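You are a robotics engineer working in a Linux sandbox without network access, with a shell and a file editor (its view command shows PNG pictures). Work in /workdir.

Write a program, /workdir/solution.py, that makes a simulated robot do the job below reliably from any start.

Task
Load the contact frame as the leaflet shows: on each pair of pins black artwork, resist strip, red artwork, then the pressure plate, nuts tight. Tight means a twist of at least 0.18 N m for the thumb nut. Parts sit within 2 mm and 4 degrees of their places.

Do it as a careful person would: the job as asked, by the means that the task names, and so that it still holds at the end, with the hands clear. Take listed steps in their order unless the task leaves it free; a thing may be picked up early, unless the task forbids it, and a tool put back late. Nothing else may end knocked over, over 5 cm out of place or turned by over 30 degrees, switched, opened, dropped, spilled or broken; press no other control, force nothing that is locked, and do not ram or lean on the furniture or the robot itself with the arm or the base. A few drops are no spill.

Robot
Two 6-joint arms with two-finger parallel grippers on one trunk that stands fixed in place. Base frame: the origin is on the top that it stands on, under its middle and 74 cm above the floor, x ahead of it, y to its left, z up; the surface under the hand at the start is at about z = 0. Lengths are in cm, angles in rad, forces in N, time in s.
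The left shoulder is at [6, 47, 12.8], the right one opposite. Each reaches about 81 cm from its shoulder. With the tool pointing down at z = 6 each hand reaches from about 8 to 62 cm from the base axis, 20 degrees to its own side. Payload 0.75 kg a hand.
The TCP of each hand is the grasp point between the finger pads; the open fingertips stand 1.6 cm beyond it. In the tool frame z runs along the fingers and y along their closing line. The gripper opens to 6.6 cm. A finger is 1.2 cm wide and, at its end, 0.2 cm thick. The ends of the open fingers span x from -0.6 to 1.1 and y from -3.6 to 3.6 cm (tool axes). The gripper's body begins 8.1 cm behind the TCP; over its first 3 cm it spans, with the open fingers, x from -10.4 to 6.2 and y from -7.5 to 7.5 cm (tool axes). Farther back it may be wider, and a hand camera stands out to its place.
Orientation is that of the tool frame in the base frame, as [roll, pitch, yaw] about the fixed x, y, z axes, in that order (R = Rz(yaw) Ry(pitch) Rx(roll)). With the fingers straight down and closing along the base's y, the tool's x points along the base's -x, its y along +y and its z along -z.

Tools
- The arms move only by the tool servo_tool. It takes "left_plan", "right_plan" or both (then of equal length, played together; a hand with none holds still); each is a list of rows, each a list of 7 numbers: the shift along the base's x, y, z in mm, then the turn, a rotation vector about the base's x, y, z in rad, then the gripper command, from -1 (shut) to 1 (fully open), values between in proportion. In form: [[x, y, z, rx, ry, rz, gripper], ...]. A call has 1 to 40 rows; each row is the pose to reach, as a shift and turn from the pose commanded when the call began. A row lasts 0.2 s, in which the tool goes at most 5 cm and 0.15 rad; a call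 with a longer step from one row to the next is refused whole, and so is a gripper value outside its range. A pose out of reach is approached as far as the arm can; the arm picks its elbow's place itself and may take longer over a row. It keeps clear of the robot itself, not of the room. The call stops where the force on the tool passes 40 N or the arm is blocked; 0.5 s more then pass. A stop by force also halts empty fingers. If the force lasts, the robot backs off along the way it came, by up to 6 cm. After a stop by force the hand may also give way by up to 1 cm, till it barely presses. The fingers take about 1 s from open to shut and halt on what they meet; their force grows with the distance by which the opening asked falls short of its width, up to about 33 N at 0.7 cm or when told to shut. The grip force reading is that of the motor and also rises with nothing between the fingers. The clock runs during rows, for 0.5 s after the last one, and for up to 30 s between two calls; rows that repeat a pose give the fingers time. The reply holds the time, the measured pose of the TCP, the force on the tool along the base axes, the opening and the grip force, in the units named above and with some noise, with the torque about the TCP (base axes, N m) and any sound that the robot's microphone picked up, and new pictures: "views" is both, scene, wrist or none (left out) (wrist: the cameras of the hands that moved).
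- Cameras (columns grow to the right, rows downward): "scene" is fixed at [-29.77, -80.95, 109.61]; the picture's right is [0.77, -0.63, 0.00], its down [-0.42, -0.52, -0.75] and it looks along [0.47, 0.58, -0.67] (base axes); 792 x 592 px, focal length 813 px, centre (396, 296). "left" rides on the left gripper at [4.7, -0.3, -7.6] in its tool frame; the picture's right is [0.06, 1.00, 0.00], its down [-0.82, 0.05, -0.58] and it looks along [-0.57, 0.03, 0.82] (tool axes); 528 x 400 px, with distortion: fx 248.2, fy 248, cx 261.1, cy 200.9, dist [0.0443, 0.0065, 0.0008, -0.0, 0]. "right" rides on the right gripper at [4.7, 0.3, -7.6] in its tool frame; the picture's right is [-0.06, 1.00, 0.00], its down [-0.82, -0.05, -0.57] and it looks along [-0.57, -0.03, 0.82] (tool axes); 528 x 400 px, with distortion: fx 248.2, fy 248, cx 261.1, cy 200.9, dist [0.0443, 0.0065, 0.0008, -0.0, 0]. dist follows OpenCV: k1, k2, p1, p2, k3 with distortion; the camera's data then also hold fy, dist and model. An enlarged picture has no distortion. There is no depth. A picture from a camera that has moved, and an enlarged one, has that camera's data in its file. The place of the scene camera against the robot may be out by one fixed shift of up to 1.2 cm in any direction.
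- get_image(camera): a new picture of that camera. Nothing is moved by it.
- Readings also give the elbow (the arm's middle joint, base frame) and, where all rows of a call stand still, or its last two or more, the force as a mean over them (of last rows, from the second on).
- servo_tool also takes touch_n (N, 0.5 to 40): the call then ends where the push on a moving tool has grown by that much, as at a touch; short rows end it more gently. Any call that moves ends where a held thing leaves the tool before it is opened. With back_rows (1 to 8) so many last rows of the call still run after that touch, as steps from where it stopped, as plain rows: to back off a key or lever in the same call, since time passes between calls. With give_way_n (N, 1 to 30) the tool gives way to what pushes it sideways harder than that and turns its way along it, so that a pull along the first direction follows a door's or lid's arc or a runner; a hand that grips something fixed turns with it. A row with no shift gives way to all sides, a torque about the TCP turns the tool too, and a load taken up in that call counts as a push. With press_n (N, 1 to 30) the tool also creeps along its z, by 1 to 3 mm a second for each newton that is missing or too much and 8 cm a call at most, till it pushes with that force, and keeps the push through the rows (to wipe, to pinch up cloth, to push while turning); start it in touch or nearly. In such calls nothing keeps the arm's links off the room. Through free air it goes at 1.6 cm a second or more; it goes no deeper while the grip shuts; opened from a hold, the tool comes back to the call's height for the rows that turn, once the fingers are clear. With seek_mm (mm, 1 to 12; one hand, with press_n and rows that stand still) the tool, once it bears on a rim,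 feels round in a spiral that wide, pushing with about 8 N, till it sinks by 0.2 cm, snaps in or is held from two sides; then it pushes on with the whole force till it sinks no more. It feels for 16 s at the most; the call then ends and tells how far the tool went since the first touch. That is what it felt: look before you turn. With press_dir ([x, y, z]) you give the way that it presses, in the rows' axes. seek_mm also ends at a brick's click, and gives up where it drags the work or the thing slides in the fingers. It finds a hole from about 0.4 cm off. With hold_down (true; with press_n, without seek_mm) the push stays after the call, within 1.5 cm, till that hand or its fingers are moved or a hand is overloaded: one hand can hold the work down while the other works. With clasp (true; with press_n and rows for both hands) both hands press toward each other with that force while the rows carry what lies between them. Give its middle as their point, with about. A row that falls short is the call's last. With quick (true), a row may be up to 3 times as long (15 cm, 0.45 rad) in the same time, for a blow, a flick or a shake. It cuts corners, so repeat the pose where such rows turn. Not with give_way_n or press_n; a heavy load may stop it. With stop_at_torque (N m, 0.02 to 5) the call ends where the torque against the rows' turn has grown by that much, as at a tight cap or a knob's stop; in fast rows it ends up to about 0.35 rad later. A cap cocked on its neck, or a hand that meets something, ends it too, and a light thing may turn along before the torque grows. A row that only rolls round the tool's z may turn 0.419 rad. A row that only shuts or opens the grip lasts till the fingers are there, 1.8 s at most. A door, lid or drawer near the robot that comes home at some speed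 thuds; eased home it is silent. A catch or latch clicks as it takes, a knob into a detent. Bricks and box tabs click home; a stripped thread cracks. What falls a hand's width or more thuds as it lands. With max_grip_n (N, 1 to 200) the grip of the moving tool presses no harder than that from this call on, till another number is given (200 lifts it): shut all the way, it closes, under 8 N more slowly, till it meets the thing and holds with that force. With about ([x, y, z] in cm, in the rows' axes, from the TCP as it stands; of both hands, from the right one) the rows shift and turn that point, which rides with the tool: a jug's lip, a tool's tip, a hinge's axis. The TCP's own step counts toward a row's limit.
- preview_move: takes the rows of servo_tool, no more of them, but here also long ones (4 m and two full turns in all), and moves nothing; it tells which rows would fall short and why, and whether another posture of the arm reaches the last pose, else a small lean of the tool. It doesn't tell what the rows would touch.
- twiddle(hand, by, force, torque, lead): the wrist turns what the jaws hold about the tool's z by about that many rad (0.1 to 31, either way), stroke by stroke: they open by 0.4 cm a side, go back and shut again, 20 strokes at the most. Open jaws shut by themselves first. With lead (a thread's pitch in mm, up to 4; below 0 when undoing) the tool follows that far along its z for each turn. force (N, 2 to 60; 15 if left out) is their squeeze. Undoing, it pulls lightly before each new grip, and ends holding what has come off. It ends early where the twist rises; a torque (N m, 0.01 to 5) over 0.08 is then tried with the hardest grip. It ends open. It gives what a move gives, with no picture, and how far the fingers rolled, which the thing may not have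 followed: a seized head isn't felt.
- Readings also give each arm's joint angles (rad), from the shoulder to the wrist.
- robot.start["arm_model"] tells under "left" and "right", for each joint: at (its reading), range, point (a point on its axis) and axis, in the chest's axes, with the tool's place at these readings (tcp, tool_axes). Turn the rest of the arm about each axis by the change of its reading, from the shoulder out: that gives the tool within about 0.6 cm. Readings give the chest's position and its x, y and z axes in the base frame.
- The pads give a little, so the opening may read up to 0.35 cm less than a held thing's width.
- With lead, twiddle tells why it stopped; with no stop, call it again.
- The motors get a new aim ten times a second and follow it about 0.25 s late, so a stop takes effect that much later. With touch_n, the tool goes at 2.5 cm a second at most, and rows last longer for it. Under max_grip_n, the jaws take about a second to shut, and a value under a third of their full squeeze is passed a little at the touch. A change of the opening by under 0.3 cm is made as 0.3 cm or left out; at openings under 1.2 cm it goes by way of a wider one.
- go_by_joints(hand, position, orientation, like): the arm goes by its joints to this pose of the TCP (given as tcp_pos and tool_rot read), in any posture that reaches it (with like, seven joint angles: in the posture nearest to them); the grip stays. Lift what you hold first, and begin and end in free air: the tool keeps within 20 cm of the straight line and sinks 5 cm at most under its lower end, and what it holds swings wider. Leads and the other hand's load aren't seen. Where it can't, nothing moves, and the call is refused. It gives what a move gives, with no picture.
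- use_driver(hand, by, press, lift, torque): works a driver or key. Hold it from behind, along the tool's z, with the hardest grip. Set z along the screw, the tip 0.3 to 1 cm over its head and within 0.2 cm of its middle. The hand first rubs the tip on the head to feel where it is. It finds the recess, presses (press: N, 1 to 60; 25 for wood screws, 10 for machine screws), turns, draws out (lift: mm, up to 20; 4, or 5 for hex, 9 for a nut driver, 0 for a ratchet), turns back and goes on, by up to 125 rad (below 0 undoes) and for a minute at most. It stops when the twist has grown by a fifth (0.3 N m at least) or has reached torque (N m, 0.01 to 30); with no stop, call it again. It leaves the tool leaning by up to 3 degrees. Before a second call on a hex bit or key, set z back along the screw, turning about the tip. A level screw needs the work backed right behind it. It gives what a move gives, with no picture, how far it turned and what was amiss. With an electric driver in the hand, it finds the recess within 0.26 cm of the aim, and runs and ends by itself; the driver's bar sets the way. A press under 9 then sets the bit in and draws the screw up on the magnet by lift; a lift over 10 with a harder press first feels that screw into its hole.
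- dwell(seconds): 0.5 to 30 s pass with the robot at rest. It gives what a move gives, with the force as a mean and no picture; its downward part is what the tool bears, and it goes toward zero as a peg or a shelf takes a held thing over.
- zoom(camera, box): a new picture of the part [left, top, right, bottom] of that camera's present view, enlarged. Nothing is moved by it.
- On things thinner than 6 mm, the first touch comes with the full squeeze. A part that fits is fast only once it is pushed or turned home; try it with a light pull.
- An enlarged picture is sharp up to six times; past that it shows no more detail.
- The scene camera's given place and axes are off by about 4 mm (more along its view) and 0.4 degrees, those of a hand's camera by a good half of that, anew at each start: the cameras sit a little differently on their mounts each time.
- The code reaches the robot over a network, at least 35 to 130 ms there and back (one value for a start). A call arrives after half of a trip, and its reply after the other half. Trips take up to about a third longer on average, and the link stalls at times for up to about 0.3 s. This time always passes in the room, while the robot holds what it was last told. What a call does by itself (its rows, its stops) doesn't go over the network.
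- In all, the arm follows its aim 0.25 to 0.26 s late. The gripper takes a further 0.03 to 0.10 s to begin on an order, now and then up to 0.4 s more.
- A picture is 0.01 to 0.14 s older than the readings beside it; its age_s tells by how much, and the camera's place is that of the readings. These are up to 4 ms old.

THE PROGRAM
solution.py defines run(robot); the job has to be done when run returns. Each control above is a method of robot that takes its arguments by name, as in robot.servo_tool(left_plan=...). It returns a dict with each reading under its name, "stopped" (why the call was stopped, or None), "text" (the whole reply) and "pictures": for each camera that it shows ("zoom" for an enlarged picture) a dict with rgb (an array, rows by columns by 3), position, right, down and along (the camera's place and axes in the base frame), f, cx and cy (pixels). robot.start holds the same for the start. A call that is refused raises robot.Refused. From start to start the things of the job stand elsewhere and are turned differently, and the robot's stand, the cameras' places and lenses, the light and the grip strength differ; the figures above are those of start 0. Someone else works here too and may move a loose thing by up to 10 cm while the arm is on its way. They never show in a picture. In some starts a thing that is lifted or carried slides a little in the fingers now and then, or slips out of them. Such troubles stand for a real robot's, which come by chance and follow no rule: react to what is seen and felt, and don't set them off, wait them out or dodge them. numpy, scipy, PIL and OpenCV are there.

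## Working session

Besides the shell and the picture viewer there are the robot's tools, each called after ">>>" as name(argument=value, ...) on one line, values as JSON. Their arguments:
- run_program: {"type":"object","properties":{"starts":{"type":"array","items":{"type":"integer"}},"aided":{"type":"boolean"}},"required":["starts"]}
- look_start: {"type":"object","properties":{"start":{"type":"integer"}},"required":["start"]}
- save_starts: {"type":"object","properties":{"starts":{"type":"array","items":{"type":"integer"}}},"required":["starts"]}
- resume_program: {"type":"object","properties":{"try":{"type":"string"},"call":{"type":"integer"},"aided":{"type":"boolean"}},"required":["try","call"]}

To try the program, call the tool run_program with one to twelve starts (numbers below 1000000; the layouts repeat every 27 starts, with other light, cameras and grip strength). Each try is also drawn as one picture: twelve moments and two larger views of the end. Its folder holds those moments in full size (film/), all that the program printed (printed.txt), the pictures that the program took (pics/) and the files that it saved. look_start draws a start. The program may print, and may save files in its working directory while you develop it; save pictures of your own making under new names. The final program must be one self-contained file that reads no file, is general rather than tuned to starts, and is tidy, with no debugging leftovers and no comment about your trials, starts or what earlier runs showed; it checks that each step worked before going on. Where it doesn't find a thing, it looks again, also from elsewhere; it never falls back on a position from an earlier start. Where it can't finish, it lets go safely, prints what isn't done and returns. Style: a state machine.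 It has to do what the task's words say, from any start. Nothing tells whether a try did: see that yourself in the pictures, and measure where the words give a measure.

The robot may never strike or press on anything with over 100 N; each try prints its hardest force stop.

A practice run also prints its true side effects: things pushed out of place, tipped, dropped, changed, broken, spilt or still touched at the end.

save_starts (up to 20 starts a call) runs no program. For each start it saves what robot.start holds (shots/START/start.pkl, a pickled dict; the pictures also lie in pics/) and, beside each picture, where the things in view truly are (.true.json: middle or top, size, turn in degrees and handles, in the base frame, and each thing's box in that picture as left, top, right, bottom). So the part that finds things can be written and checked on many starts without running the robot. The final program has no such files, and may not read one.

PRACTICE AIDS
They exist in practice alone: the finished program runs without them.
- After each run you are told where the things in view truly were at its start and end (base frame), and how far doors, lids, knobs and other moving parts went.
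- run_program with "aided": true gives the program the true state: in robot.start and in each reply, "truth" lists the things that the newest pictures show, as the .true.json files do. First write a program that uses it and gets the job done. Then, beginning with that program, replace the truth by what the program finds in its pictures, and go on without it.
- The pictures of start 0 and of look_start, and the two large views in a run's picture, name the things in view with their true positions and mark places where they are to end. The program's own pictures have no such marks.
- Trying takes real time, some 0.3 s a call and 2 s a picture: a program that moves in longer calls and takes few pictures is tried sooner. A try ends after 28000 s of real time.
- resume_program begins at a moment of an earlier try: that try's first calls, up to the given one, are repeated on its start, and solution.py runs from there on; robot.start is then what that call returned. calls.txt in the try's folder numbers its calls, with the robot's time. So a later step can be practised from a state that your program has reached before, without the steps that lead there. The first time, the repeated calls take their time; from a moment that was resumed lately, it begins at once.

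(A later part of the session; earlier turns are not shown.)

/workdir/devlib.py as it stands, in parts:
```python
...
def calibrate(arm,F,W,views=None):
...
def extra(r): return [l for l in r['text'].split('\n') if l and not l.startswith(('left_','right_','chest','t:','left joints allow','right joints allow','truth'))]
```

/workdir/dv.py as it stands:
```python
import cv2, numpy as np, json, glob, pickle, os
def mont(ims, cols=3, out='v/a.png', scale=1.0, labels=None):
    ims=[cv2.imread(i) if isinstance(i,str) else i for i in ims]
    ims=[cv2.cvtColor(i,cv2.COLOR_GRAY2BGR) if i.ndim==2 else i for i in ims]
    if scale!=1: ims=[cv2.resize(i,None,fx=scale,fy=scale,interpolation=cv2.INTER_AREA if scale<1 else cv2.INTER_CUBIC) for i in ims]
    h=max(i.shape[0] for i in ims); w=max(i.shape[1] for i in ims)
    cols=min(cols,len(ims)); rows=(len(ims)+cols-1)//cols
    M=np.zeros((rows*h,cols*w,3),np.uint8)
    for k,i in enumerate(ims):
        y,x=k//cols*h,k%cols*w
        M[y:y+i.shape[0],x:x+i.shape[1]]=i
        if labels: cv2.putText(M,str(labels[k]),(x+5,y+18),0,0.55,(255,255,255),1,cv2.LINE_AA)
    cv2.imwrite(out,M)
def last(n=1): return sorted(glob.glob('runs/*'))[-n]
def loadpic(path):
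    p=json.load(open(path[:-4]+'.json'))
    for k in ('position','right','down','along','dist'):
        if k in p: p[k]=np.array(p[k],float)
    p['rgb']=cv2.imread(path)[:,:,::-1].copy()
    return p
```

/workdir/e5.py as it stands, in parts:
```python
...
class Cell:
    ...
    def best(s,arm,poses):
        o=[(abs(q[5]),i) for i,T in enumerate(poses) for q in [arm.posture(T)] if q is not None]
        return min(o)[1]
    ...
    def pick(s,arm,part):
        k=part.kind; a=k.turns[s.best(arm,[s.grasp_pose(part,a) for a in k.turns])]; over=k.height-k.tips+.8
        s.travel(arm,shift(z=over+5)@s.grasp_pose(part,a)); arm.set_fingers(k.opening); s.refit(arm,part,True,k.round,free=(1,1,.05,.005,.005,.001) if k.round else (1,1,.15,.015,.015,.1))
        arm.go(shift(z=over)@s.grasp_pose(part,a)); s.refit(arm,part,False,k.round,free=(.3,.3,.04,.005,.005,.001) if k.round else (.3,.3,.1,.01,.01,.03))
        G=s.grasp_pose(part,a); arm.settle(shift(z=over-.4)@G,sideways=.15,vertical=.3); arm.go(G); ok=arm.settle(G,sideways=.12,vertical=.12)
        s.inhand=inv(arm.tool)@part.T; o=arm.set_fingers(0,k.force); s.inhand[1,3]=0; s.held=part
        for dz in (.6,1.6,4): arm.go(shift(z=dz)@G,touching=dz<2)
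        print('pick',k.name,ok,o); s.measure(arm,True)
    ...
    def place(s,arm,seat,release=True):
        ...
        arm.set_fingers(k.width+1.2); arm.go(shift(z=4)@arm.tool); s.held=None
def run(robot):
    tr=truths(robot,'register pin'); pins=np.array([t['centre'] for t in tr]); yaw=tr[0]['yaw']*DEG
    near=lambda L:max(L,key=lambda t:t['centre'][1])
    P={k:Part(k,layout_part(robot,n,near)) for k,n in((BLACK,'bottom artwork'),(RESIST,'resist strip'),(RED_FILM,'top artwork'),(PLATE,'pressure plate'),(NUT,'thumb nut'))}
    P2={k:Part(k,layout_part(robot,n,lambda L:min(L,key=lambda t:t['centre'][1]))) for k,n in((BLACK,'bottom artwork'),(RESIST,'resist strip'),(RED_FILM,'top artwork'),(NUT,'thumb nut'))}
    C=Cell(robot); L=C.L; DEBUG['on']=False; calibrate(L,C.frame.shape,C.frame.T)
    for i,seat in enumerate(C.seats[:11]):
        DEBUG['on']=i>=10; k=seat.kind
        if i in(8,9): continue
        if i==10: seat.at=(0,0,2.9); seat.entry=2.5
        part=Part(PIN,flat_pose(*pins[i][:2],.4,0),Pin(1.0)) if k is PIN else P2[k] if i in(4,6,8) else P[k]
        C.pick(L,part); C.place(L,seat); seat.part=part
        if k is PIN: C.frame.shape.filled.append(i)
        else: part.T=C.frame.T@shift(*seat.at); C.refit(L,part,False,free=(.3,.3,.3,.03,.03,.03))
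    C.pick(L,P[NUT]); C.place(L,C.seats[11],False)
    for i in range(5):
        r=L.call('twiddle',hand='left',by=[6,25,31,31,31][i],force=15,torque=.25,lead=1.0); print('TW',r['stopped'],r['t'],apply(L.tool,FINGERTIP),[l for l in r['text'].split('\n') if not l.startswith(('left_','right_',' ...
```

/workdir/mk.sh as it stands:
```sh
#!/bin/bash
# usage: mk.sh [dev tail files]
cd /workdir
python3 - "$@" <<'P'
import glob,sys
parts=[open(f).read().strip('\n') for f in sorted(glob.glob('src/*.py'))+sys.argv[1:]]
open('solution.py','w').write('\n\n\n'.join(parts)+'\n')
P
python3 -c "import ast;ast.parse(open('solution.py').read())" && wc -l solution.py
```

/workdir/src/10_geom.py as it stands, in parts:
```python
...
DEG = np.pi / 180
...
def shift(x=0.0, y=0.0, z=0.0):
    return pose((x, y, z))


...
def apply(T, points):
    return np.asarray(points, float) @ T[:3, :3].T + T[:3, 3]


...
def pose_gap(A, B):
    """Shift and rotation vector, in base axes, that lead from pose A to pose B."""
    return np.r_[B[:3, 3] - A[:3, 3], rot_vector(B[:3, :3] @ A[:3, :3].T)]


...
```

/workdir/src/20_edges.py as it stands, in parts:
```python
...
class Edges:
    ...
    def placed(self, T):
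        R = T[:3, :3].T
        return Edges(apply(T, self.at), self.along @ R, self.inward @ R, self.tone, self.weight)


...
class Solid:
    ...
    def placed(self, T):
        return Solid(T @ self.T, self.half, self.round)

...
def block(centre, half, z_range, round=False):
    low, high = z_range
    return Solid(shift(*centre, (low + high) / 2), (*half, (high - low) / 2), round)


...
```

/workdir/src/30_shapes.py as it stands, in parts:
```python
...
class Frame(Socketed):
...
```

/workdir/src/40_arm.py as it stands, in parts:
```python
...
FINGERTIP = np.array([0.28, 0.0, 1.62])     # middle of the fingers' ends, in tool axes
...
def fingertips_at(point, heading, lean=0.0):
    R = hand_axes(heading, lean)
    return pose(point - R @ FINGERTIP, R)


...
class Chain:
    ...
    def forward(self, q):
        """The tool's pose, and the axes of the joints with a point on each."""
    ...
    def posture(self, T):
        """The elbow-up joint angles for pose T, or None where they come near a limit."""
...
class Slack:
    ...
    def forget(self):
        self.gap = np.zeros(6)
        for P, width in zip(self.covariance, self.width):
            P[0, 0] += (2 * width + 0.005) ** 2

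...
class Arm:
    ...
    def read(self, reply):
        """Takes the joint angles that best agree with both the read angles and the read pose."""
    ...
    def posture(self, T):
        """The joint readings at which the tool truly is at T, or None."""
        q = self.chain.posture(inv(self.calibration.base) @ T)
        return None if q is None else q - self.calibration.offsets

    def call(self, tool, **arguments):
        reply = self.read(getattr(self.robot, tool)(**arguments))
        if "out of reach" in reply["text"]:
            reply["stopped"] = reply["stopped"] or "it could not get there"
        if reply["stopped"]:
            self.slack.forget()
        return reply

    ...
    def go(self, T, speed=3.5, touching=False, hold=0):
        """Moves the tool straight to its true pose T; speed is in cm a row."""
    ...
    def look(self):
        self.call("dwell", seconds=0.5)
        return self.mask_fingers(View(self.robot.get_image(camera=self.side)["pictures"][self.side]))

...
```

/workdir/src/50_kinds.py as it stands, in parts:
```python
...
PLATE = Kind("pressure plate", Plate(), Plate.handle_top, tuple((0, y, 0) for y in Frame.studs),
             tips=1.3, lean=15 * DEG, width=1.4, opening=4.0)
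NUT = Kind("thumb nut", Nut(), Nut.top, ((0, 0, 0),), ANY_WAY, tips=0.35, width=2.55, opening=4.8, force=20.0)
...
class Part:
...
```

>>> run_program(starts=[18], aided=true)

```text
start 18: the program crashed; ended at 245 s after 263 calls; force stops 0; side effects: none; picture: runs/019_start18/film.png
truly, at the start (base frame, cm): register pin middle [15.9, 38.4, 2.1], turned 98.0 degrees; register pin middle [16.5, 34.4, 2.1], turned 98.0 degrees; register pin middle [17.0, 30.5, 2.1], turned 98.0 degrees; register pin middle [17.6, 26.5, 2.1], turned 98.0 degrees; bottom artwork middle [32.5, 45.4, 1.6], turned -11.0 degrees; resist strip middle [48.2, 42.4, 1.5], turned -11.0 degrees; top artwork middle [40.3, 43.9, 1.6], turned -11.0 degrees; bottom artwork middle [34.4, -3.1, 1.6], turned -3.0 degrees; resist strip middle [26.5, -2.6, 1.5], turned -3.0 degrees; top artwork middle [42.4, -3.5, 1.6], turned -3.0 degrees; pressure plate middle [45.9, 19.4, 1.7], turned -86.0 degrees; thumb nut middle [10.2, 11.0, 0.8], turned -78.0 degrees; thumb nut middle [16.2, 8.3, 0.8], turned -15.0 degrees; leaflet middle [59.9, -51.0, 13.3], turned -90.0 degrees; spacer sleeve middle [42.5, -33.0, 1.6], turned 90.0 degrees; spacer sleeve middle [36.5, -33.0, 1.6], turned 90.0 degrees
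truly, at the end (base frame, cm): register pin middle [25.4, 14.0, 2.9], turned 79.0 degrees; register pin middle [36.6, 14.0, 2.9], turned 101.0 degrees; register pin middle [25.4, 24.0, 2.9], turned 114.0 degrees; register pin middle [36.6, 24.0, 2.9], turned 113.0 degrees; bottom artwork middle [30.9, 24.0, 2.6], turned -90.0 degrees; resist strip middle [48.2, 42.4, 1.5], turned -11.0 degrees; top artwork middle [40.3, 43.9, 1.6], turned -11.0 degrees; bottom artwork middle [31.1, 14.0, 2.6], turned -90.0 degrees; resist strip middle [26.5, -2.6, 1.5], turned -3.0 degrees; top artwork middle [42.4, -3.5, 1.6], turned -3.0 degrees; pressure plate middle [45.9, 19.4, 1.7], turned -86.0 degrees; thumb nut middle [10.2, 11.0, 0.8], turned -78.0 degrees; thumb nut middle [16.2, 8.3, 0.8], turned -15.0 degrees; contact frame base middle [31.0, 19.0, 2.7], turned -90.0 degrees; register pin holder middle [16.8, 32.7, 0.7], turned -82.0 degrees; leaflet middle [59.9, -51.0, 13.3], turned -90.0 degrees

  see black artwork [ 0.04  0.07 -0.19] [-0.47 -0.68 -0.01] 0.83 230
  see black artwork [-0.03  0.    0.08] [-0.18 -0.12 -0.05] 0.93 230
pick black artwork True 4.92
  held [0.03 0.01 0.15] [0.02 0.04 0.12] 0.94 208 [0.01 0.01 0.03]
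  see contact frame [-0.07  0.04 -0.02] [ 0.1  -0.17  0.05] 0.89 169
  held [ 0.02  0.01 -0.02] [-0.21  0.64 -0.02] 0.80 208 [0.01 0.01 0.03]
  see contact frame [0.03 0.   0.02] [-0.03  0.07  0.01] 0.89 145
 try [[-0.3, -0.2, 2.0], [-0.3, -0.4, 2.0]] [-3.5 -4.4] [[-1.3, 2.2, -7.0], [-1.4, 1.9, -9.0]]
  held [-0.05  0.01  0.03] [-2.44 -0.14 -0.02] 0.82 183 [0.01 0.01 0.03]
   then [[-1.8, 2.3, -7.1], [-1.8, 1.9, -8.7]]
  down [[-0.01, 0.07, 0.8], [-0.01, 0.03, 0.82]]
  see black artwork [ 0.11  0.04 -0.21] [-0.84 -0.62 -0.02] 0.98 161
  see black artwork [ 0.   -0.11 -0.11] [ 0.37 -0.58  0.41] 0.82 230
  see black artwork [-0.03  0.03  0.04] [-0.59 -0.39 -0.04] 0.92 230
pick black artwork True 4.92
  held [ 0.15 -0.02  0.21] [-0.35  0.09 -0.81] 0.92 208 [0.01 0.01 0.03]
  see contact frame [ 0.06 -0.04  0.03] [ 0.18  0.19 -0.  ] 0.88 93
  held [ 0.01  0.01 -0.02] [ 0.23 -0.   -0.04] 0.78 207 [0.01 0.01 0.03]
  see contact frame [ 0.01  0.03 -0.01] [-0.01 -0.   -0.05] 0.94 42
 try [[0.5, -0.5, 2.9], [0.5, -0.6, 2.8]] [-3.2 -4.9] [[-2.0, 0.8, -6.8], [-2.1, 1.3, -9.5]]
  held [-0.01  0.01 -0.01] [-1.05  0.36  0.03] 0.89 184 [0.01 0.01 0.03]
   then [[-2.1, 0.8, -6.7], [-2.1, 1.3, -10.0]]
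  down [[-0.14, 0.12, 0.65], [-0.14, 0.14, 0.63]]
  see black artwork [-0.05  0.08 -0.26] [-1.4  -0.82  0.1 ] 0.97 150
Traceback (most recent call last):
  File "solution.py", line 1026, in run
    C.pick(L,part); C.place(L,seat); seat.part=part
    ~~~~~~^^^^^^^^
  File "solution.py", line 980, in pick
    s.travel(arm,shift(z=over+5)@s.grasp_pose(part,a)); arm.set_fingers(k.opening); s.refit(arm,part,True,k.round,free=(1,1,.05,.005,.005,.001) if k.round else (1,1,.15,.015,.015,.1))
    ~~~~~~~~^^^^^^^^^^^^^^^^^^^^^^^^^^^^^^^^^^^^^^^^^^
  File "solution.py", line 965, in travel
    if low(T)<TRAVEL-1.5: arm.go(up(T))
                          ~~~~~~^^^^^^^
  File "solution.py", line 742, in go
    raise Trouble(f"the {self.side} hand cannot reach {T[:3, 3].round(1)}")
<run_path>.Trouble: the left hand cannot reach [26.6 -1.4 10.4]
```

```bash
cd /workdir && sed -i 's/for q in \[arm.posture(T)\] if q is not None\]/for q in [arm.posture(T)] if q is not None and arm.posture(shift(z=8)@T) is not None]/' e5.py && ./mk.sh devlib.py e5.py
```

```text
1031 solution.py
```

>>> run_program(starts=[18], aided=true)

```text
start 18: the program crashed; ended at 368 s after 390 calls; force stops 0; side effects: none; picture: runs/020_start18/film.png
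truly, at the start (base frame, cm): register pin middle [15.9, 38.4, 2.1], turned 98.0 degrees; register pin middle [16.5, 34.4, 2.1], turned 98.0 degrees; register pin middle [17.0, 30.5, 2.1], turned 98.0 degrees; register pin middle [17.6, 26.5, 2.1], turned 98.0 degrees; bottom artwork middle [32.5, 45.4, 1.6], turned -11.0 degrees; resist strip middle [48.2, 42.4, 1.5], turned -11.0 degrees; top artwork middle [40.3, 43.9, 1.6], turned -11.0 degrees; bottom artwork middle [34.4, -3.1, 1.6], turned -3.0 degrees; resist strip middle [26.5, -2.6, 1.5], turned -3.0 degrees; top artwork middle [42.4, -3.5, 1.6], turned -3.0 degrees; pressure plate middle [45.9, 19.4, 1.7], turned -86.0 degrees; thumb nut middle [10.2, 11.0, 0.8], turned -78.0 degrees; thumb nut middle [16.2, 8.3, 0.8], turned -15.0 degrees; leaflet middle [59.9, -51.0, 13.3], turned -90.0 degrees; spacer sleeve middle [42.5, -33.0, 1.6], turned 90.0 degrees; spacer sleeve middle [36.5, -33.0, 1.6], turned 90.0 degrees
truly, at the end (base frame, cm): register pin middle [25.4, 14.0, 2.9], turned 79.0 degrees; register pin middle [36.6, 14.0, 2.9], turned 101.0 degrees; register pin middle [25.4, 24.0, 2.9], turned 114.0 degrees; register pin middle [36.6, 24.0, 2.9], turned 126.0 degrees; bottom artwork middle [31.0, 24.0, 2.6], turned -90.0 degrees; resist strip middle [31.0, 24.0, 2.8], turned -90.0 degrees; top artwork middle [40.3, 43.9, 1.6], turned -11.0 degrees; bottom artwork middle [31.0, 14.1, 2.6], turned -90.0 degrees; resist strip middle [31.1, 14.0, 2.8], turned -90.0 degrees; top artwork middle [42.4, -3.5, 1.6], turned -3.0 degrees; pressure plate middle [31.0, 19.1, 4.6], turned -90.0 degrees; thumb nut middle [10.2, 11.0, 0.8], turned -78.0 degrees; thumb nut middle [16.2, 8.3, 0.8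], turned -15.0 degrees; contact frame base middle [31.0, 19.0, 2.7], turned -90.0 degrees; leaflet middle [59.9, -51.0, 13.3], turned -90.0 degrees; register pin holder middle [16.8, 32.6, 0.7], turned -82.0 degrees
 see resist strip [-0.06 -0.    0.  ] [-0.07 -0.21  0.22] 0.99 232
  see resist strip [-0.01 -0.02  0.04] [-0.01 -0.08  0.04] 0.99 232
pick resist strip True 4.93
  held [0.05 0.   0.19] [-0.49 -0.04  0.05] 0.96 210 [0.01 0.01 0.03]
  see contact frame [ 0.03 -0.04 -0.02] [ 0.06  0.29 -0.04] 0.89 95
  held [-0.06 -0.01 -0.06] [ 0.38 -1.05 -0.1 ] 0.90 209 [0.01 0.01 0.03]
  see contact frame [ 0.03 -0.06  0.02] [ 0.   -0.06  0.06] 0.92 38
 try [[0.3, -0.2, 1.4], [0.3, -0.3, 1.4]] [-5.1 -6.6] [[-1.0, 0.4, -5.1], [-1.0, 0.3, -6.6]]
  held [-0.01  0.   -0.  ] [-0.14 -0.21 -0.02] 0.86 170 [0.01 0.01 0.03]
   then [[-1.3, 0.5, -5.2], [-1.3, 0.4, -6.4]]
  down [[-0.08, -0.03, 0.59], [-0.08, 0.01, 0.57]]
  see resist strip [ 0.07 -0.01 -0.13] [ 0.33 -0.81 -0.07] 0.97 122
  see pressure plate [ 0.   -0.04  0.03] [-0.03  0.16  0.31] 0.95 406
  see pressure plate [ 0.04 -0.    0.  ] [-0.04  0.23  0.08] 0.92 380
pick pressure plate True 1.56
  held [-0.02 -0.    0.01] [-0.02  0.51 -0.11] 0.98 240 [0.01 0.01 0.02]
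  see contact frame [-0.08 -0.   -0.05] [ 0.19 -0.1  -0.14] 0.67 237
  held [-0. -0.  0.] [ 0.03  0.06 -0.02] 0.98 240 [0.01 0.01 0.02]
  see contact frame [0.03 0.06 0.04] [-0.08  0.05  0.26] 0.58 207
 try [[0.7, -0.8, 3.4], [1.0, -0.8, 3.2]] [-8.3 -4.8] [[-0.4, 0.5, -8.3], [-0.3, 0.4, -4.8]]
  held [ 0.   -0.01 -0.  ] [-0.03  0.01 -0.03] 0.98 239 [0.01 0.01 0.02]
   then [[-0.4, 0.4, -8.4], [-0.4, 0.4, -5.0]]
  down [[-0.02, 0.05, 0.12], [-0.04, 0.05, 0.06]]
  see pressure plate [-0.06  0.04  0.01] [-0.19  0.22  0.01] 0.90 299
Traceback (most recent call last):
  File "solution.py", line 1029, in run
    C.pick(L,P[NUT]); C.place(L,C.seats[11],False)
    ~~~~~~^^^^^^^^^^
  File "solution.py", line 980, in pick
    s.travel(arm,shift(z=over+5)@s.grasp_pose(part,a)); arm.set_fingers(k.opening); s.refit(arm,part,True,k.round,free=(1,1,.05,.005,.005,.001) if k.round else (1,1,.15,.015,.015,.1))
    ~~~~~~~~^^^^^^^^^^^^^^^^^^^^^^^^^^^^^^^^^^^^^^^^^^
  File "solution.py", line 965, in travel
    if low(T)<TRAVEL-1.5: arm.go(up(T))
                          ~~~~~~^^^^^^^
  File "solution.py", line 751, in go
    raise Trouble(f"the {self.side} hand was stopped: {reply['stopped']}")
<run_path>.Trouble: the left hand was stopped: it could not get there
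```

```bash
cd /workdir && tail -4 runs/020_start18/calls.txt && python3 - <<'E'
s=open('e5.py').read()
s=s[:s.index("def run(robot):")]+'''def run(robot):
    now=robot.start; robot.start=pickle.load(open('/workdir/shots/18/start.pkl','rb'))
    C=Cell(robot); L=C.L; L.read(robot.dwell(seconds=.5)); L.slack.forget(); DEBUG['on']=False
    L.go(shift(z=10)@L.tool)
    def prev(T):
        g=pose_gap(L.chain.forward(L.q+L.slack.gap)[0],T); up=g.copy(); up[2]+=10
        r=robot.preview_move(left_plan=[[*(10*x[:3]),*x[3:],1] for x in (up,g)]); return r
    r=prev(fingertips_at(np.r_[30,10,5.],0)); print(r)
    r=prev(fingertips_at(np.r_[6,7,1.],-1.5)); print(r)
    for z in (0.5,10):
      for b in (90,45,0):
        o=[]
        for h in (0,90,180):
            ok=None
            for d in range(22,5,-1):
                T=fingertips_at(np.r_[d*np.cos(b*DEG),d*np.sin(b*DEG),z],(b+h)*DEG)
                if L.posture(T) is None: T=fingertips_at(np.r_[d*np.cos(b*DEG),d*np.sin(b*DEG),z],(b+h-20)*DEG)
                if 'body' in prev(T)['text']: break
                ok=d
            o.append(ok)
        print('trunk z',z,'bearing',b,o)
    C.frame.shape.filled=[0,1,2,3]
    for i in (4,5,6,7): C.seats[i].part=Part(C.seats[i].kind,np.eye(4))
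    C.seats[10].at=(0,0,2.9); C.seats[10].part=Part(PLATE,np.eye(4)); C.frame.shape.body=Frame.body+[so.placed(shift(*x.at)) for x in C.seats if x.part for so in x.part.shape.solids]+[block((0,0),(4.2,11.8),(2.9,3.7))]
    calibrate(L,C.frame.shape,C.frame.T); DEBUG['on']=True
    C.best=lambda arm,poses:3
    C.pick(L,Part(NUT,shift(16.2,8.3,0))); C.best=lambda arm,poses:21; seat=C.seats[11]; seat.at=(0,-10,3.7); seat.entry=1.7; C.place(L,seat,False)
    for i in range(5):
        r=L.call('twiddle',hand='left',by=[6,25,31,31,31][i],force=15,torque=.25,lead=1.0); print('TW',r['stopped'],r['t'],apply(L.tool,FINGERTIP),L.q[5],extra(r)); L.look()
'''
open('e7.py','w').write(s)
E
./mk.sh devlib.py e7.py
```

```text
387 363.9 s servo_tool
388 364.9 s dwell
389 365.0 s get_image
390 367.9 s servo_tool
1043 solution.py
```

>>> resume_program(try="020_start18", call=389, aided=true)

```text
start 18: the program ran to its end; ended at 573 s after 219 calls; force stops 0; side effects: frame nut is still touched; picture: runs/021_start18/film.png
truly, at the start (base frame, cm): register pin middle [15.9, 38.4, 2.1], turned 98.0 degrees; register pin middle [16.5, 34.4, 2.1], turned 98.0 degrees; register pin middle [17.0, 30.5, 2.1], turned 98.0 degrees; register pin middle [17.6, 26.5, 2.1], turned 98.0 degrees; bottom artwork middle [32.5, 45.4, 1.6], turned -11.0 degrees; resist strip middle [48.2, 42.4, 1.5], turned -11.0 degrees; top artwork middle [40.3, 43.9, 1.6], turned -11.0 degrees; bottom artwork middle [34.4, -3.1, 1.6], turned -3.0 degrees; resist strip middle [26.5, -2.6, 1.5], turned -3.0 degrees; top artwork middle [42.4, -3.5, 1.6], turned -3.0 degrees; pressure plate middle [45.9, 19.4, 1.7], turned -86.0 degrees; thumb nut middle [10.2, 11.0, 0.8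], turned -78.0 degrees; thumb nut middle [16.2, 8.3, 0.8], turned -15.0 degrees; leaflet middle [59.9, -51.0, 13.3], turned -90.0 degrees; spacer sleeve middle [42.5, -33.0, 1.6], turned 90.0 degrees; spacer sleeve middle [36.5, -33.0, 1.6], turned 90.0 degrees
truly, at the end (base frame, cm): register pin middle [25.5, 14.4, 2.9], turned 79.0 degrees; register pin middle [25.4, 24.4, 2.9], turned 115.0 degrees; resist strip middle [31.1, 24.4, 2.8], turned -90.0 degrees; resist strip middle [31.1, 14.5, 2.8], turned -89.0 degrees; top artwork middle [42.4, -3.5, 1.6], turned -3.0 degrees; pressure plate middle [31.0, 19.5, 4.6], turned -90.0 degrees; thumb nut middle [10.2, 11.0, 0.8], turned -78.0 degrees; thumb nut middle [31.1, 9.5, 5.3], turned 22.0 degrees; contact frame base middle [31.0, 19.5, 2.7], turned -90.0 degrees; artwork rest middle [34.4, -3.1, 0.7], turned -93.0 degrees; leaflet middle [59.9, -51.0, 13.3], turned -90.0 degrees; spacer sleeve middle [42.5, -33.0, 1.6], turned 90.0 degrees; spacer sleeve middle [36.5, -33.0, 1.6], turned 90.0 degrees; bellows cup middle [42.5, -27.5, 2.0], turned -90.0 degrees; bellows cup middle [36.5, -27.5, 2.0], turned -90.0 degrees; spacer sleeve middle [24.5, -33.0, 1.6], turned 90.0 degrees
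.5, 0.2], 'yaw': -90.0, 'tilt': 0, 'foot_top_z': [2.7, 2.9]}, {'name': 'top artwork', 'centre': [42.4, -3.5, 1.6], 'size': [5.0, 13.5, 0.3], 'yaw': -3.0, 'tilt': 0, 'foot_top_z': [1.4, 1.7]}, {'name': 'pressure plate', 'centre': [31.0, 19.1, 4.6], 'size': [23.6, 8.4, 3.4], 'yaw': -90.0, 'tilt': 0, 'foot_top_z': [2.9, 6.3]}, {'name': 'thumb nut', 'centre': [10.2, 11.0, 0.8], 'size': [2.6, 2.6, 1.6], 'yaw': -78.0, 'tilt': 0, 'foot_top_z': [0.0, 1.6]}, {'name': 'thumb nut', 'centre': [16.2, 8.3, 0.8], 'size': [2.6, 2.6, 1.6], 'yaw': -15.0, 'tilt': 0, 'foot_top_z': [0.0, 1.6]}, {'name': 'contact frame base', 'centre': [31.0, 19.0, 2.7], 'size': [24.0, 16.0, 5.4], 'yaw': -90.0, 'tilt': 0, 'foot_top_z': [0.0, 5.4]}, {'name': 'leaflet', 'centre': [59.9, -51.0, 13.3], 'size': [42.0, 19.3, 26.5], 'yaw': -90.0, 'tilt': 0, 'foot_top_z': [0.0, 26.5]}, {'name': 'spacer sleeve', 'centre': [42.5, -33.0, 1.6], 'size': [1.8, 1.7, 2.0], 'yaw': 90.0, 'tilt': 0, 'foot_top_z': [0.6, 2.6]}], 'pictures': {}}
trunk z 0.5 bearing 90 [None, 6, None]
trunk z 0.5 bearing 45 [20, 11, 20]
trunk z 0.5 bearing 0 [18, 18, 6]
trunk z 10 bearing 90 [None, 6, None]
trunk z 10 bearing 45 [20, 11, 20]
trunk z 10 bearing 0 [18, 18, 6]
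offsets [ 0.4  -0.69  0.22 -0.74 -1.58 -0.56]
  see thumb nut [-0.11  0.09 -0.  ] [-0.08 -0.02 -0.  ] 0.97 144
  see thumb nut [0.03 0.01 0.01] [-0.05 -0.06 -0.  ] 0.97 144
pick thumb nut True 2.51
  held [0.07 0.11 0.12] [ 2.31 -3.08 -0.  ] 0.86 144 [0.02 0.02 0.02]
  see contact frame [-0.04  0.02 -0.02] [-0.3   0.21  0.12] 0.66 81
  held [-0.03 -0.04  0.06] [-0.21  0.59  0.  ] 0.89 144 [0.02 0.02 0.02]
  see contact frame [ 0.03  0.03 -0.  ] [-0.    0.03  0.  ] 0.89 31
 try [[0.8, -0.2, 1.5]] [-2.3] [[0.3, 0.2, -6.5]]
TW None 513.7 [31.23  9.16  4.68] -1.8948459680468943 ['fingers rolled: 6.004', 'strokes: 5']
TW the grip shut on nothing 562.9 [29.87  8.31  3.71] -1.5312145907459431 ['fingers rolled: 0.698', 'strokes: 1', 'stopped: the grip shut on nothing']
TW the jaws are shut, and hold nothing 566.0 [29.84  8.29  3.72] -1.5341084050680824 ['fingers rolled: 0.0', 'strokes: 0', 'stopped: the jaws are shut, and hold nothing']
TW the jaws are shut, and hold nothing 569.2 [29.75  8.29  3.71] -1.5344417364369138 ['fingers rolled: 0.0', 'strokes: 0', 'stopped: the jaws are shut, and hold nothing']
TW the jaws are shut, and hold nothing 572.4 [29.16  7.91  3.87] -1.518299037452365 ['fingers rolled: 0.0', 'strokes: 0', 'stopped: the jaws are shut, and hold nothing']
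```

```bash
cd /workdir && grep -o "'text': .\{0,420\}" runs/021_start18/printed.txt | cut -c1-420; tail -12 runs/021_start18/calls.txt; python3 - <<'E'
from dv import *
d='runs/021_start18'; fs=sorted(glob.glob(d+'/d*.jpg')); ps=sorted(glob.glob(d+'/pics/*left.png'))
mont([fs[1],fs[2],fs[4],fs[5]]+ps[-5:-3],3)
E
```

```text
'text': 'every row is in reach', 'every row is in reach': '', 'truth': [{'name': 'register pin', 'centre': [25.4, 14.0, 2.9], 'size': [0.8, 0.8, 3.4], 'yaw': 79.0, 'tilt': 1, 'foot_top_z': [1.2, 4.6]}, {'name': 'register pin', 'centre': [36.6, 14.0, 2.9], 'size': [0.8, 0.8, 3.4], 'yaw': 101.0, 'tilt': 2, 'foot_top_z': [1.2, 4.6]}, {'name': 'register pin', 'centre': [25.4, 24.0, 2.9], 'size': [0.8, 0.8, 3.4], 'yaw': 1
'text': "left hand would fall short: row 1, 2 (row 1: the arm would meet the robot's body; short by 8.6 cm and 0.436 rad; no clear posture reaches the last pose from here; it does with the tool turned by [-0.035, 0.524, -0.017] rad about the base axes)", 'left hand would fall short': "row 1, 2 (row 1: the arm would meet the robot's body; short by 8.6 cm and 0.436 rad; no clear posture reaches the last pose from here;
597 562.9 s twiddle
598 563.9 s dwell
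599 564.0 s get_image
600 566.0 s twiddle
601 567.1 s dwell
602 567.1 s get_image
603 569.2 s twiddle
604 570.2 s dwell
605 570.3 s get_image
606 572.4 s twiddle
607 573.4 s dwell
608 573.5 s get_image
```

View /workdir/v/a.png

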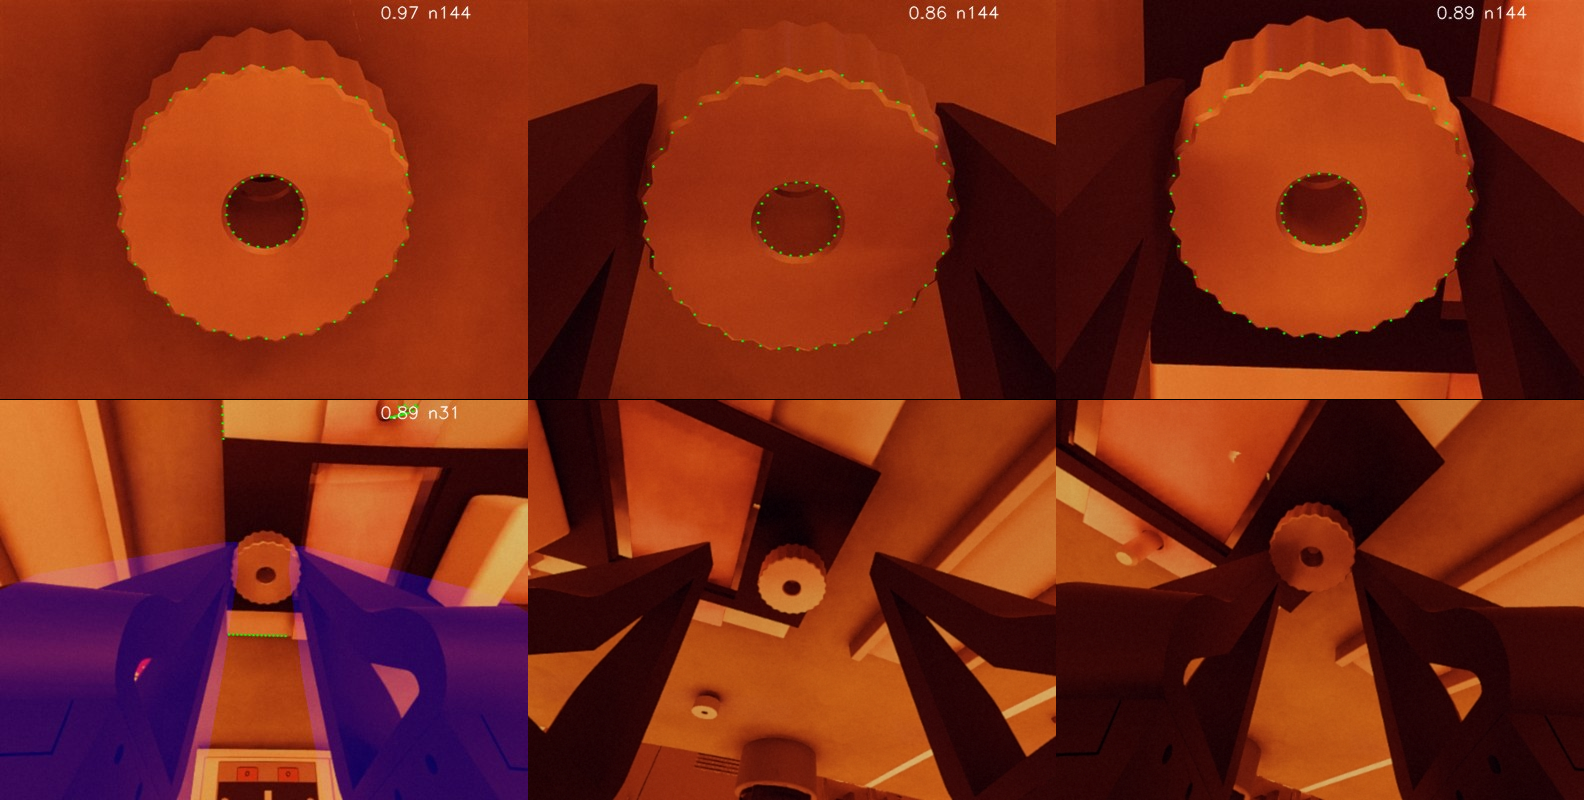

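```bash
cd /workdir && cat >> devlib.py <<'E'
class _P(pickle.Pickler):
    def persistent_id(s,o):
        if type(o).__name__ in('Robot','Counting'): return 'robot'
        if isinstance(o,type) and o.__module__==Arm.__module__: return o.__name__
        if isinstance(o,Kind): return [k for k,v in globals().items() if v is o][0]
        if callable(o) and hasattr(o,'__code__') and not hasattr(o,'__self__') and o.__module__==Arm.__module__: return 'None'
class _U(pickle.Unpickler):
    def persistent_load(s,i): return s.robot if i=='robot' else None if i=='None' else globals()[i]
def checkpoint(obj,name):
    with open(name,'wb') as f: _P(f).dump(obj)
def restore(robot,path):
    u=_U(open(path,'rb')); u.robot=robot; return u.load()
E
cat > e8.py <<'E'
def run(robot):
    L=Arm(robot,'left'); xs=range(2,17,2); ys=range(20,-9,-4); M={}
    for h,lean in ((0,0),(45,0),(-45,0),(-90,0),(180,0),(-90,-20),(0,20)):
        L.go(fingertips_at(np.r_[25,12,10.],h*DEG,lean*DEG)); M[h,lean]=[]
        for y in ys:
            o=''
            for x in xs:
                T=fingertips_at(np.r_[x,y,.35],h*DEG,lean*DEG)
                g=pose_gap(L.chain.forward(L.q)[0],T); up=g.copy(); up[2]+=8
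                t=robot.preview_move(left_plan=[[*(10*v[:3]),*v[3:],1] for v in (up,g)])['text']; o+='.' if 'every' in t else 'B' if 'body' in t else 'x'
            M[h,lean].append(o)
    print('   ',*['%-8s'%('%d,%d'%k) for k in M])
    for i,y in enumerate(ys): print('%3d'%y,*[M[k][i] for k in M])
E
./mk.sh devlib.py e8.py; grep -n twiddle runs/021_start18/calls.txt | head -2
```

```text
977 solution.py
594:594 513.7 s twiddle
597:597 562.9 s twiddle
```

>>> run_program(starts=[26])

```text
start 26: the program ran to its end; ended at 70 s after 455 calls; force stops 0; side effects: none; picture: runs/022_start26/film.png
truly, at the start (base frame, cm): register pin middle [15.6, 36.2, 2.1], turned 81.0 degrees; register pin middle [14.9, 32.3, 2.1], turned 81.0 degrees; register pin middle [14.3, 28.3, 2.1], turned 81.0 degrees; register pin middle [13.6, 24.4, 2.1], turned 81.0 degrees; bottom artwork middle [32.2, 41.2, 1.6], turned 1.0 degrees; resist strip middle [48.2, 41.3, 1.5], turned 1.0 degrees; top artwork middle [40.2, 41.2, 1.6], turned 1.0 degrees; bottom artwork middle [38.2, -7.1, 1.6], turned 13.0 degrees; resist strip middle [30.4, -8.9, 1.5], turned 13.0 degrees; top artwork middle [46.0, -5.4, 1.6], turned 13.0 degrees; pressure plate middle [47.4, 19.8, 1.7], turned -96.0 degrees; thumb nut middle [22.6, 2.5, 0.8], turned 56.0 degrees; thumb nut middle [12.1, 15.0, 0.8], turned 116.0 degrees; leaflet middle [59.9, -51.0, 13.3], turned -90.0 degrees; spacer sleeve middle [42.5, -33.0, 1.6], turned 90.0 degrees; spacer sleeve middle [36.5, -33.0, 1.6], turned 90.0 degrees
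truly, at the end (base frame, cm): register pin middle [15.6, 36.2, 2.1], turned 81.0 degrees; register pin middle [14.9, 32.3, 2.1], turned 81.0 degrees; register pin middle [14.3, 28.3, 2.1], turned 81.0 degrees; register pin middle [13.6, 24.4, 2.1], turned 81.0 degrees; bottom artwork middle [32.2, 41.2, 1.6], turned 1.0 degrees; resist strip middle [48.2, 41.3, 1.5], turned 1.0 degrees; top artwork middle [40.2, 41.2, 1.6], turned 1.0 degrees; bottom artwork middle [38.2, -7.1, 1.6], turned 13.0 degrees; resist strip middle [30.4, -8.9, 1.5], turned 13.0 degrees; top artwork middle [46.0, -5.4, 1.6], turned 13.0 degrees; pressure plate middle [47.4, 19.8, 1.7], turned -96.0 degrees; thumb nut middle [22.6, 2.5, 0.8], turned 56.0 degrees; thumb nut middle [12.1, 15.0, 0.8], turned 116.0 degrees; contact frame base middle [31.0, 19.0, 2.7], turned -90.0 degrees; leaflet middle [59.9, -51.0, 13.3], turned -90.0 degrees; spacer sleeve middle [42.5, -33.0, 1.6], turned 90.0 degrees
    0,0      45,0     -45,0    -90,0    180,0    -90,-20  0,20    
 20 BBBBBB.. BBBBBB.. BBBBBB.. BBBBBB.. BBBBBB.. BBBBB... BB......
 16 BBBBBB.. BBBBBB.. BBBBBB.. BBBBBB.. BBBBBB.. BBBBB... BB......
 12 BBBBBBB. BBBBBBB. BBBBBBB. BBBBBBB. BBBBBBB. BBBBBB.. BBB.....
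  8 BBBBBBB. BBBBBBB. BBBBBBB. BBBBBBB. BBBBBBB. BBBBBB.. BBB.....
  4 BBBBBBB. BBBBBBB. BBBBBBB. BBBBBBBB BBBBBBBB BBBBBBB. BBBB....
  0 BBBBBBBB BBBBBBBB BBBBBBBB BBBBBBBB BBBBBBBB BBBBBBB. BBBB....
 -4 BBBBBBBB BBBBBBBB BBBBBBBB BBBBBBBB BBBBBBBB BBBBBBBB BBBBB...
 -8 BBBBBBBB BBBBBBBB BBBBBBBB BBBBBBBB BBBBBBBB BBBBBBBB BBBBB...
```

```bash
cd /workdir && ls && wc -l src/*.py *.py && cat mk.sh && cat src/10_geom.py
```

```text
cal1.pkl
cal1.py
cal2.py
cal3.py
cal4.py
cal5.py
cal6.py
cal7.py
cal8.py
cal9.py
devlib.py
dv.py
e1.py
e2.py
e3.py
e4.py
e5.py
e6.py
e7.py
e8.py
exphead.py
geomfit.py
kin.py
lay.py
lib.py
m.py
mk.sh
pics
runs
shots
solution.py
src
start0
t1.py
t2.py
t3.py
v
    84 src/10_geom.py
   296 src/20_edges.py
   114 src/30_shapes.py
   331 src/40_arm.py
    76 src/50_kinds.py
    37 cal1.py
    17 cal2.py
    28 cal3.py
    19 cal4.py
    27 cal5.py
    17 cal6.py
    53 cal7.py
    46 cal8.py
    26 cal9.py
    53 devlib.py
    20 dv.py
    25 e1.py
    41 e2.py
    42 e3.py
    16 e4.py
    79 e5.py
    12 e6.py
    91 e7.py
    13 e8.py
    25 exphead.py
    39 geomfit.py
    30 kin.py
    26 lay.py
     3 lib.py
     7 m.py
   977 solution.py
     9 t1.py
    18 t2.py
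    10 t3.py
  2707 total
#!/bin/bash
# usage: mk.sh [dev tail files]
cd /workdir
python3 - "$@" <<'P'
import glob,sys
parts=[open(f).read().strip('\n') for f in sorted(glob.glob('src/*.py'))+sys.argv[1:]]
open('solution.py','w').write('\n\n\n'.join(parts)+'\n')
P
python3 -c "import ast;ast.parse(open('solution.py').read())" && wc -l solution.py
import copy
from dataclasses import dataclass, field

import cv2
import numpy as np
from scipy.spatial.transform import Rotation

# ---------------------------------------------------------------------------
# Geometry. Lengths are in cm, poses are 4 x 4 matrices.
# ---------------------------------------------------------------------------

X_AXIS, Y_AXIS, Z_AXIS = np.eye(3)
DEG = np.pi / 180


def unit(v):
    v = np.asarray(v, float)
    return v / np.maximum(np.linalg.norm(v, axis=-1, keepdims=True), 1e-12)


def norm(v):
    return float(np.linalg.norm(v))


def wrap(angle, period=2 * np.pi):
    return (angle + period / 2) % period - period / 2


def rot(vector):
    return cv2.Rodrigues(np.asarray(vector, float))[0]


def rot_vector(R):
    return Rotation.from_matrix(R).as_rotvec()


def pose(position=(0, 0, 0), R=None):
    T = np.eye(4)
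    T[:3, 3] = position
    if R is not None:
        T[:3, :3] = R
    return T


def shift(x=0.0, y=0.0, z=0.0):
    return pose((x, y, z))


def turn(axis, angle):
    return pose(R=rot(np.asarray(axis) * angle))


def flat_pose(x, y, z, yaw):
    return pose((x, y, z), rot(Z_AXIS * yaw))


def inv(T):
    return pose(-T[:3, :3].T @ T[:3, 3], T[:3, :3].T)


def apply(T, points):
    return np.asarray(points, float) @ T[:3, :3].T + T[:3, 3]


def yaw_of(T):
    return float(np.arctan2(T[1, 0], T[0, 0]))


def angle_between(a, b):
    return float(np.arccos(np.clip(unit(a) @ unit(b), -1, 1)))


def rot_between(a, b):
    """The least rotation that takes direction a to direction b."""
    return rot(unit(np.cross(a, b)) * angle_between(a, b))


def pose_gap(A, B):
    """Shift and rotation vector, in base axes, that lead from pose A to pose B."""
    return np.r_[B[:3, 3] - A[:3, 3], rot_vector(B[:3, :3] @ A[:3, :3].T)]


def moved(T, gap):
    return pose(T[:3, 3] + gap[:3], rot(gap[3:]) @ T[:3, :3])
```

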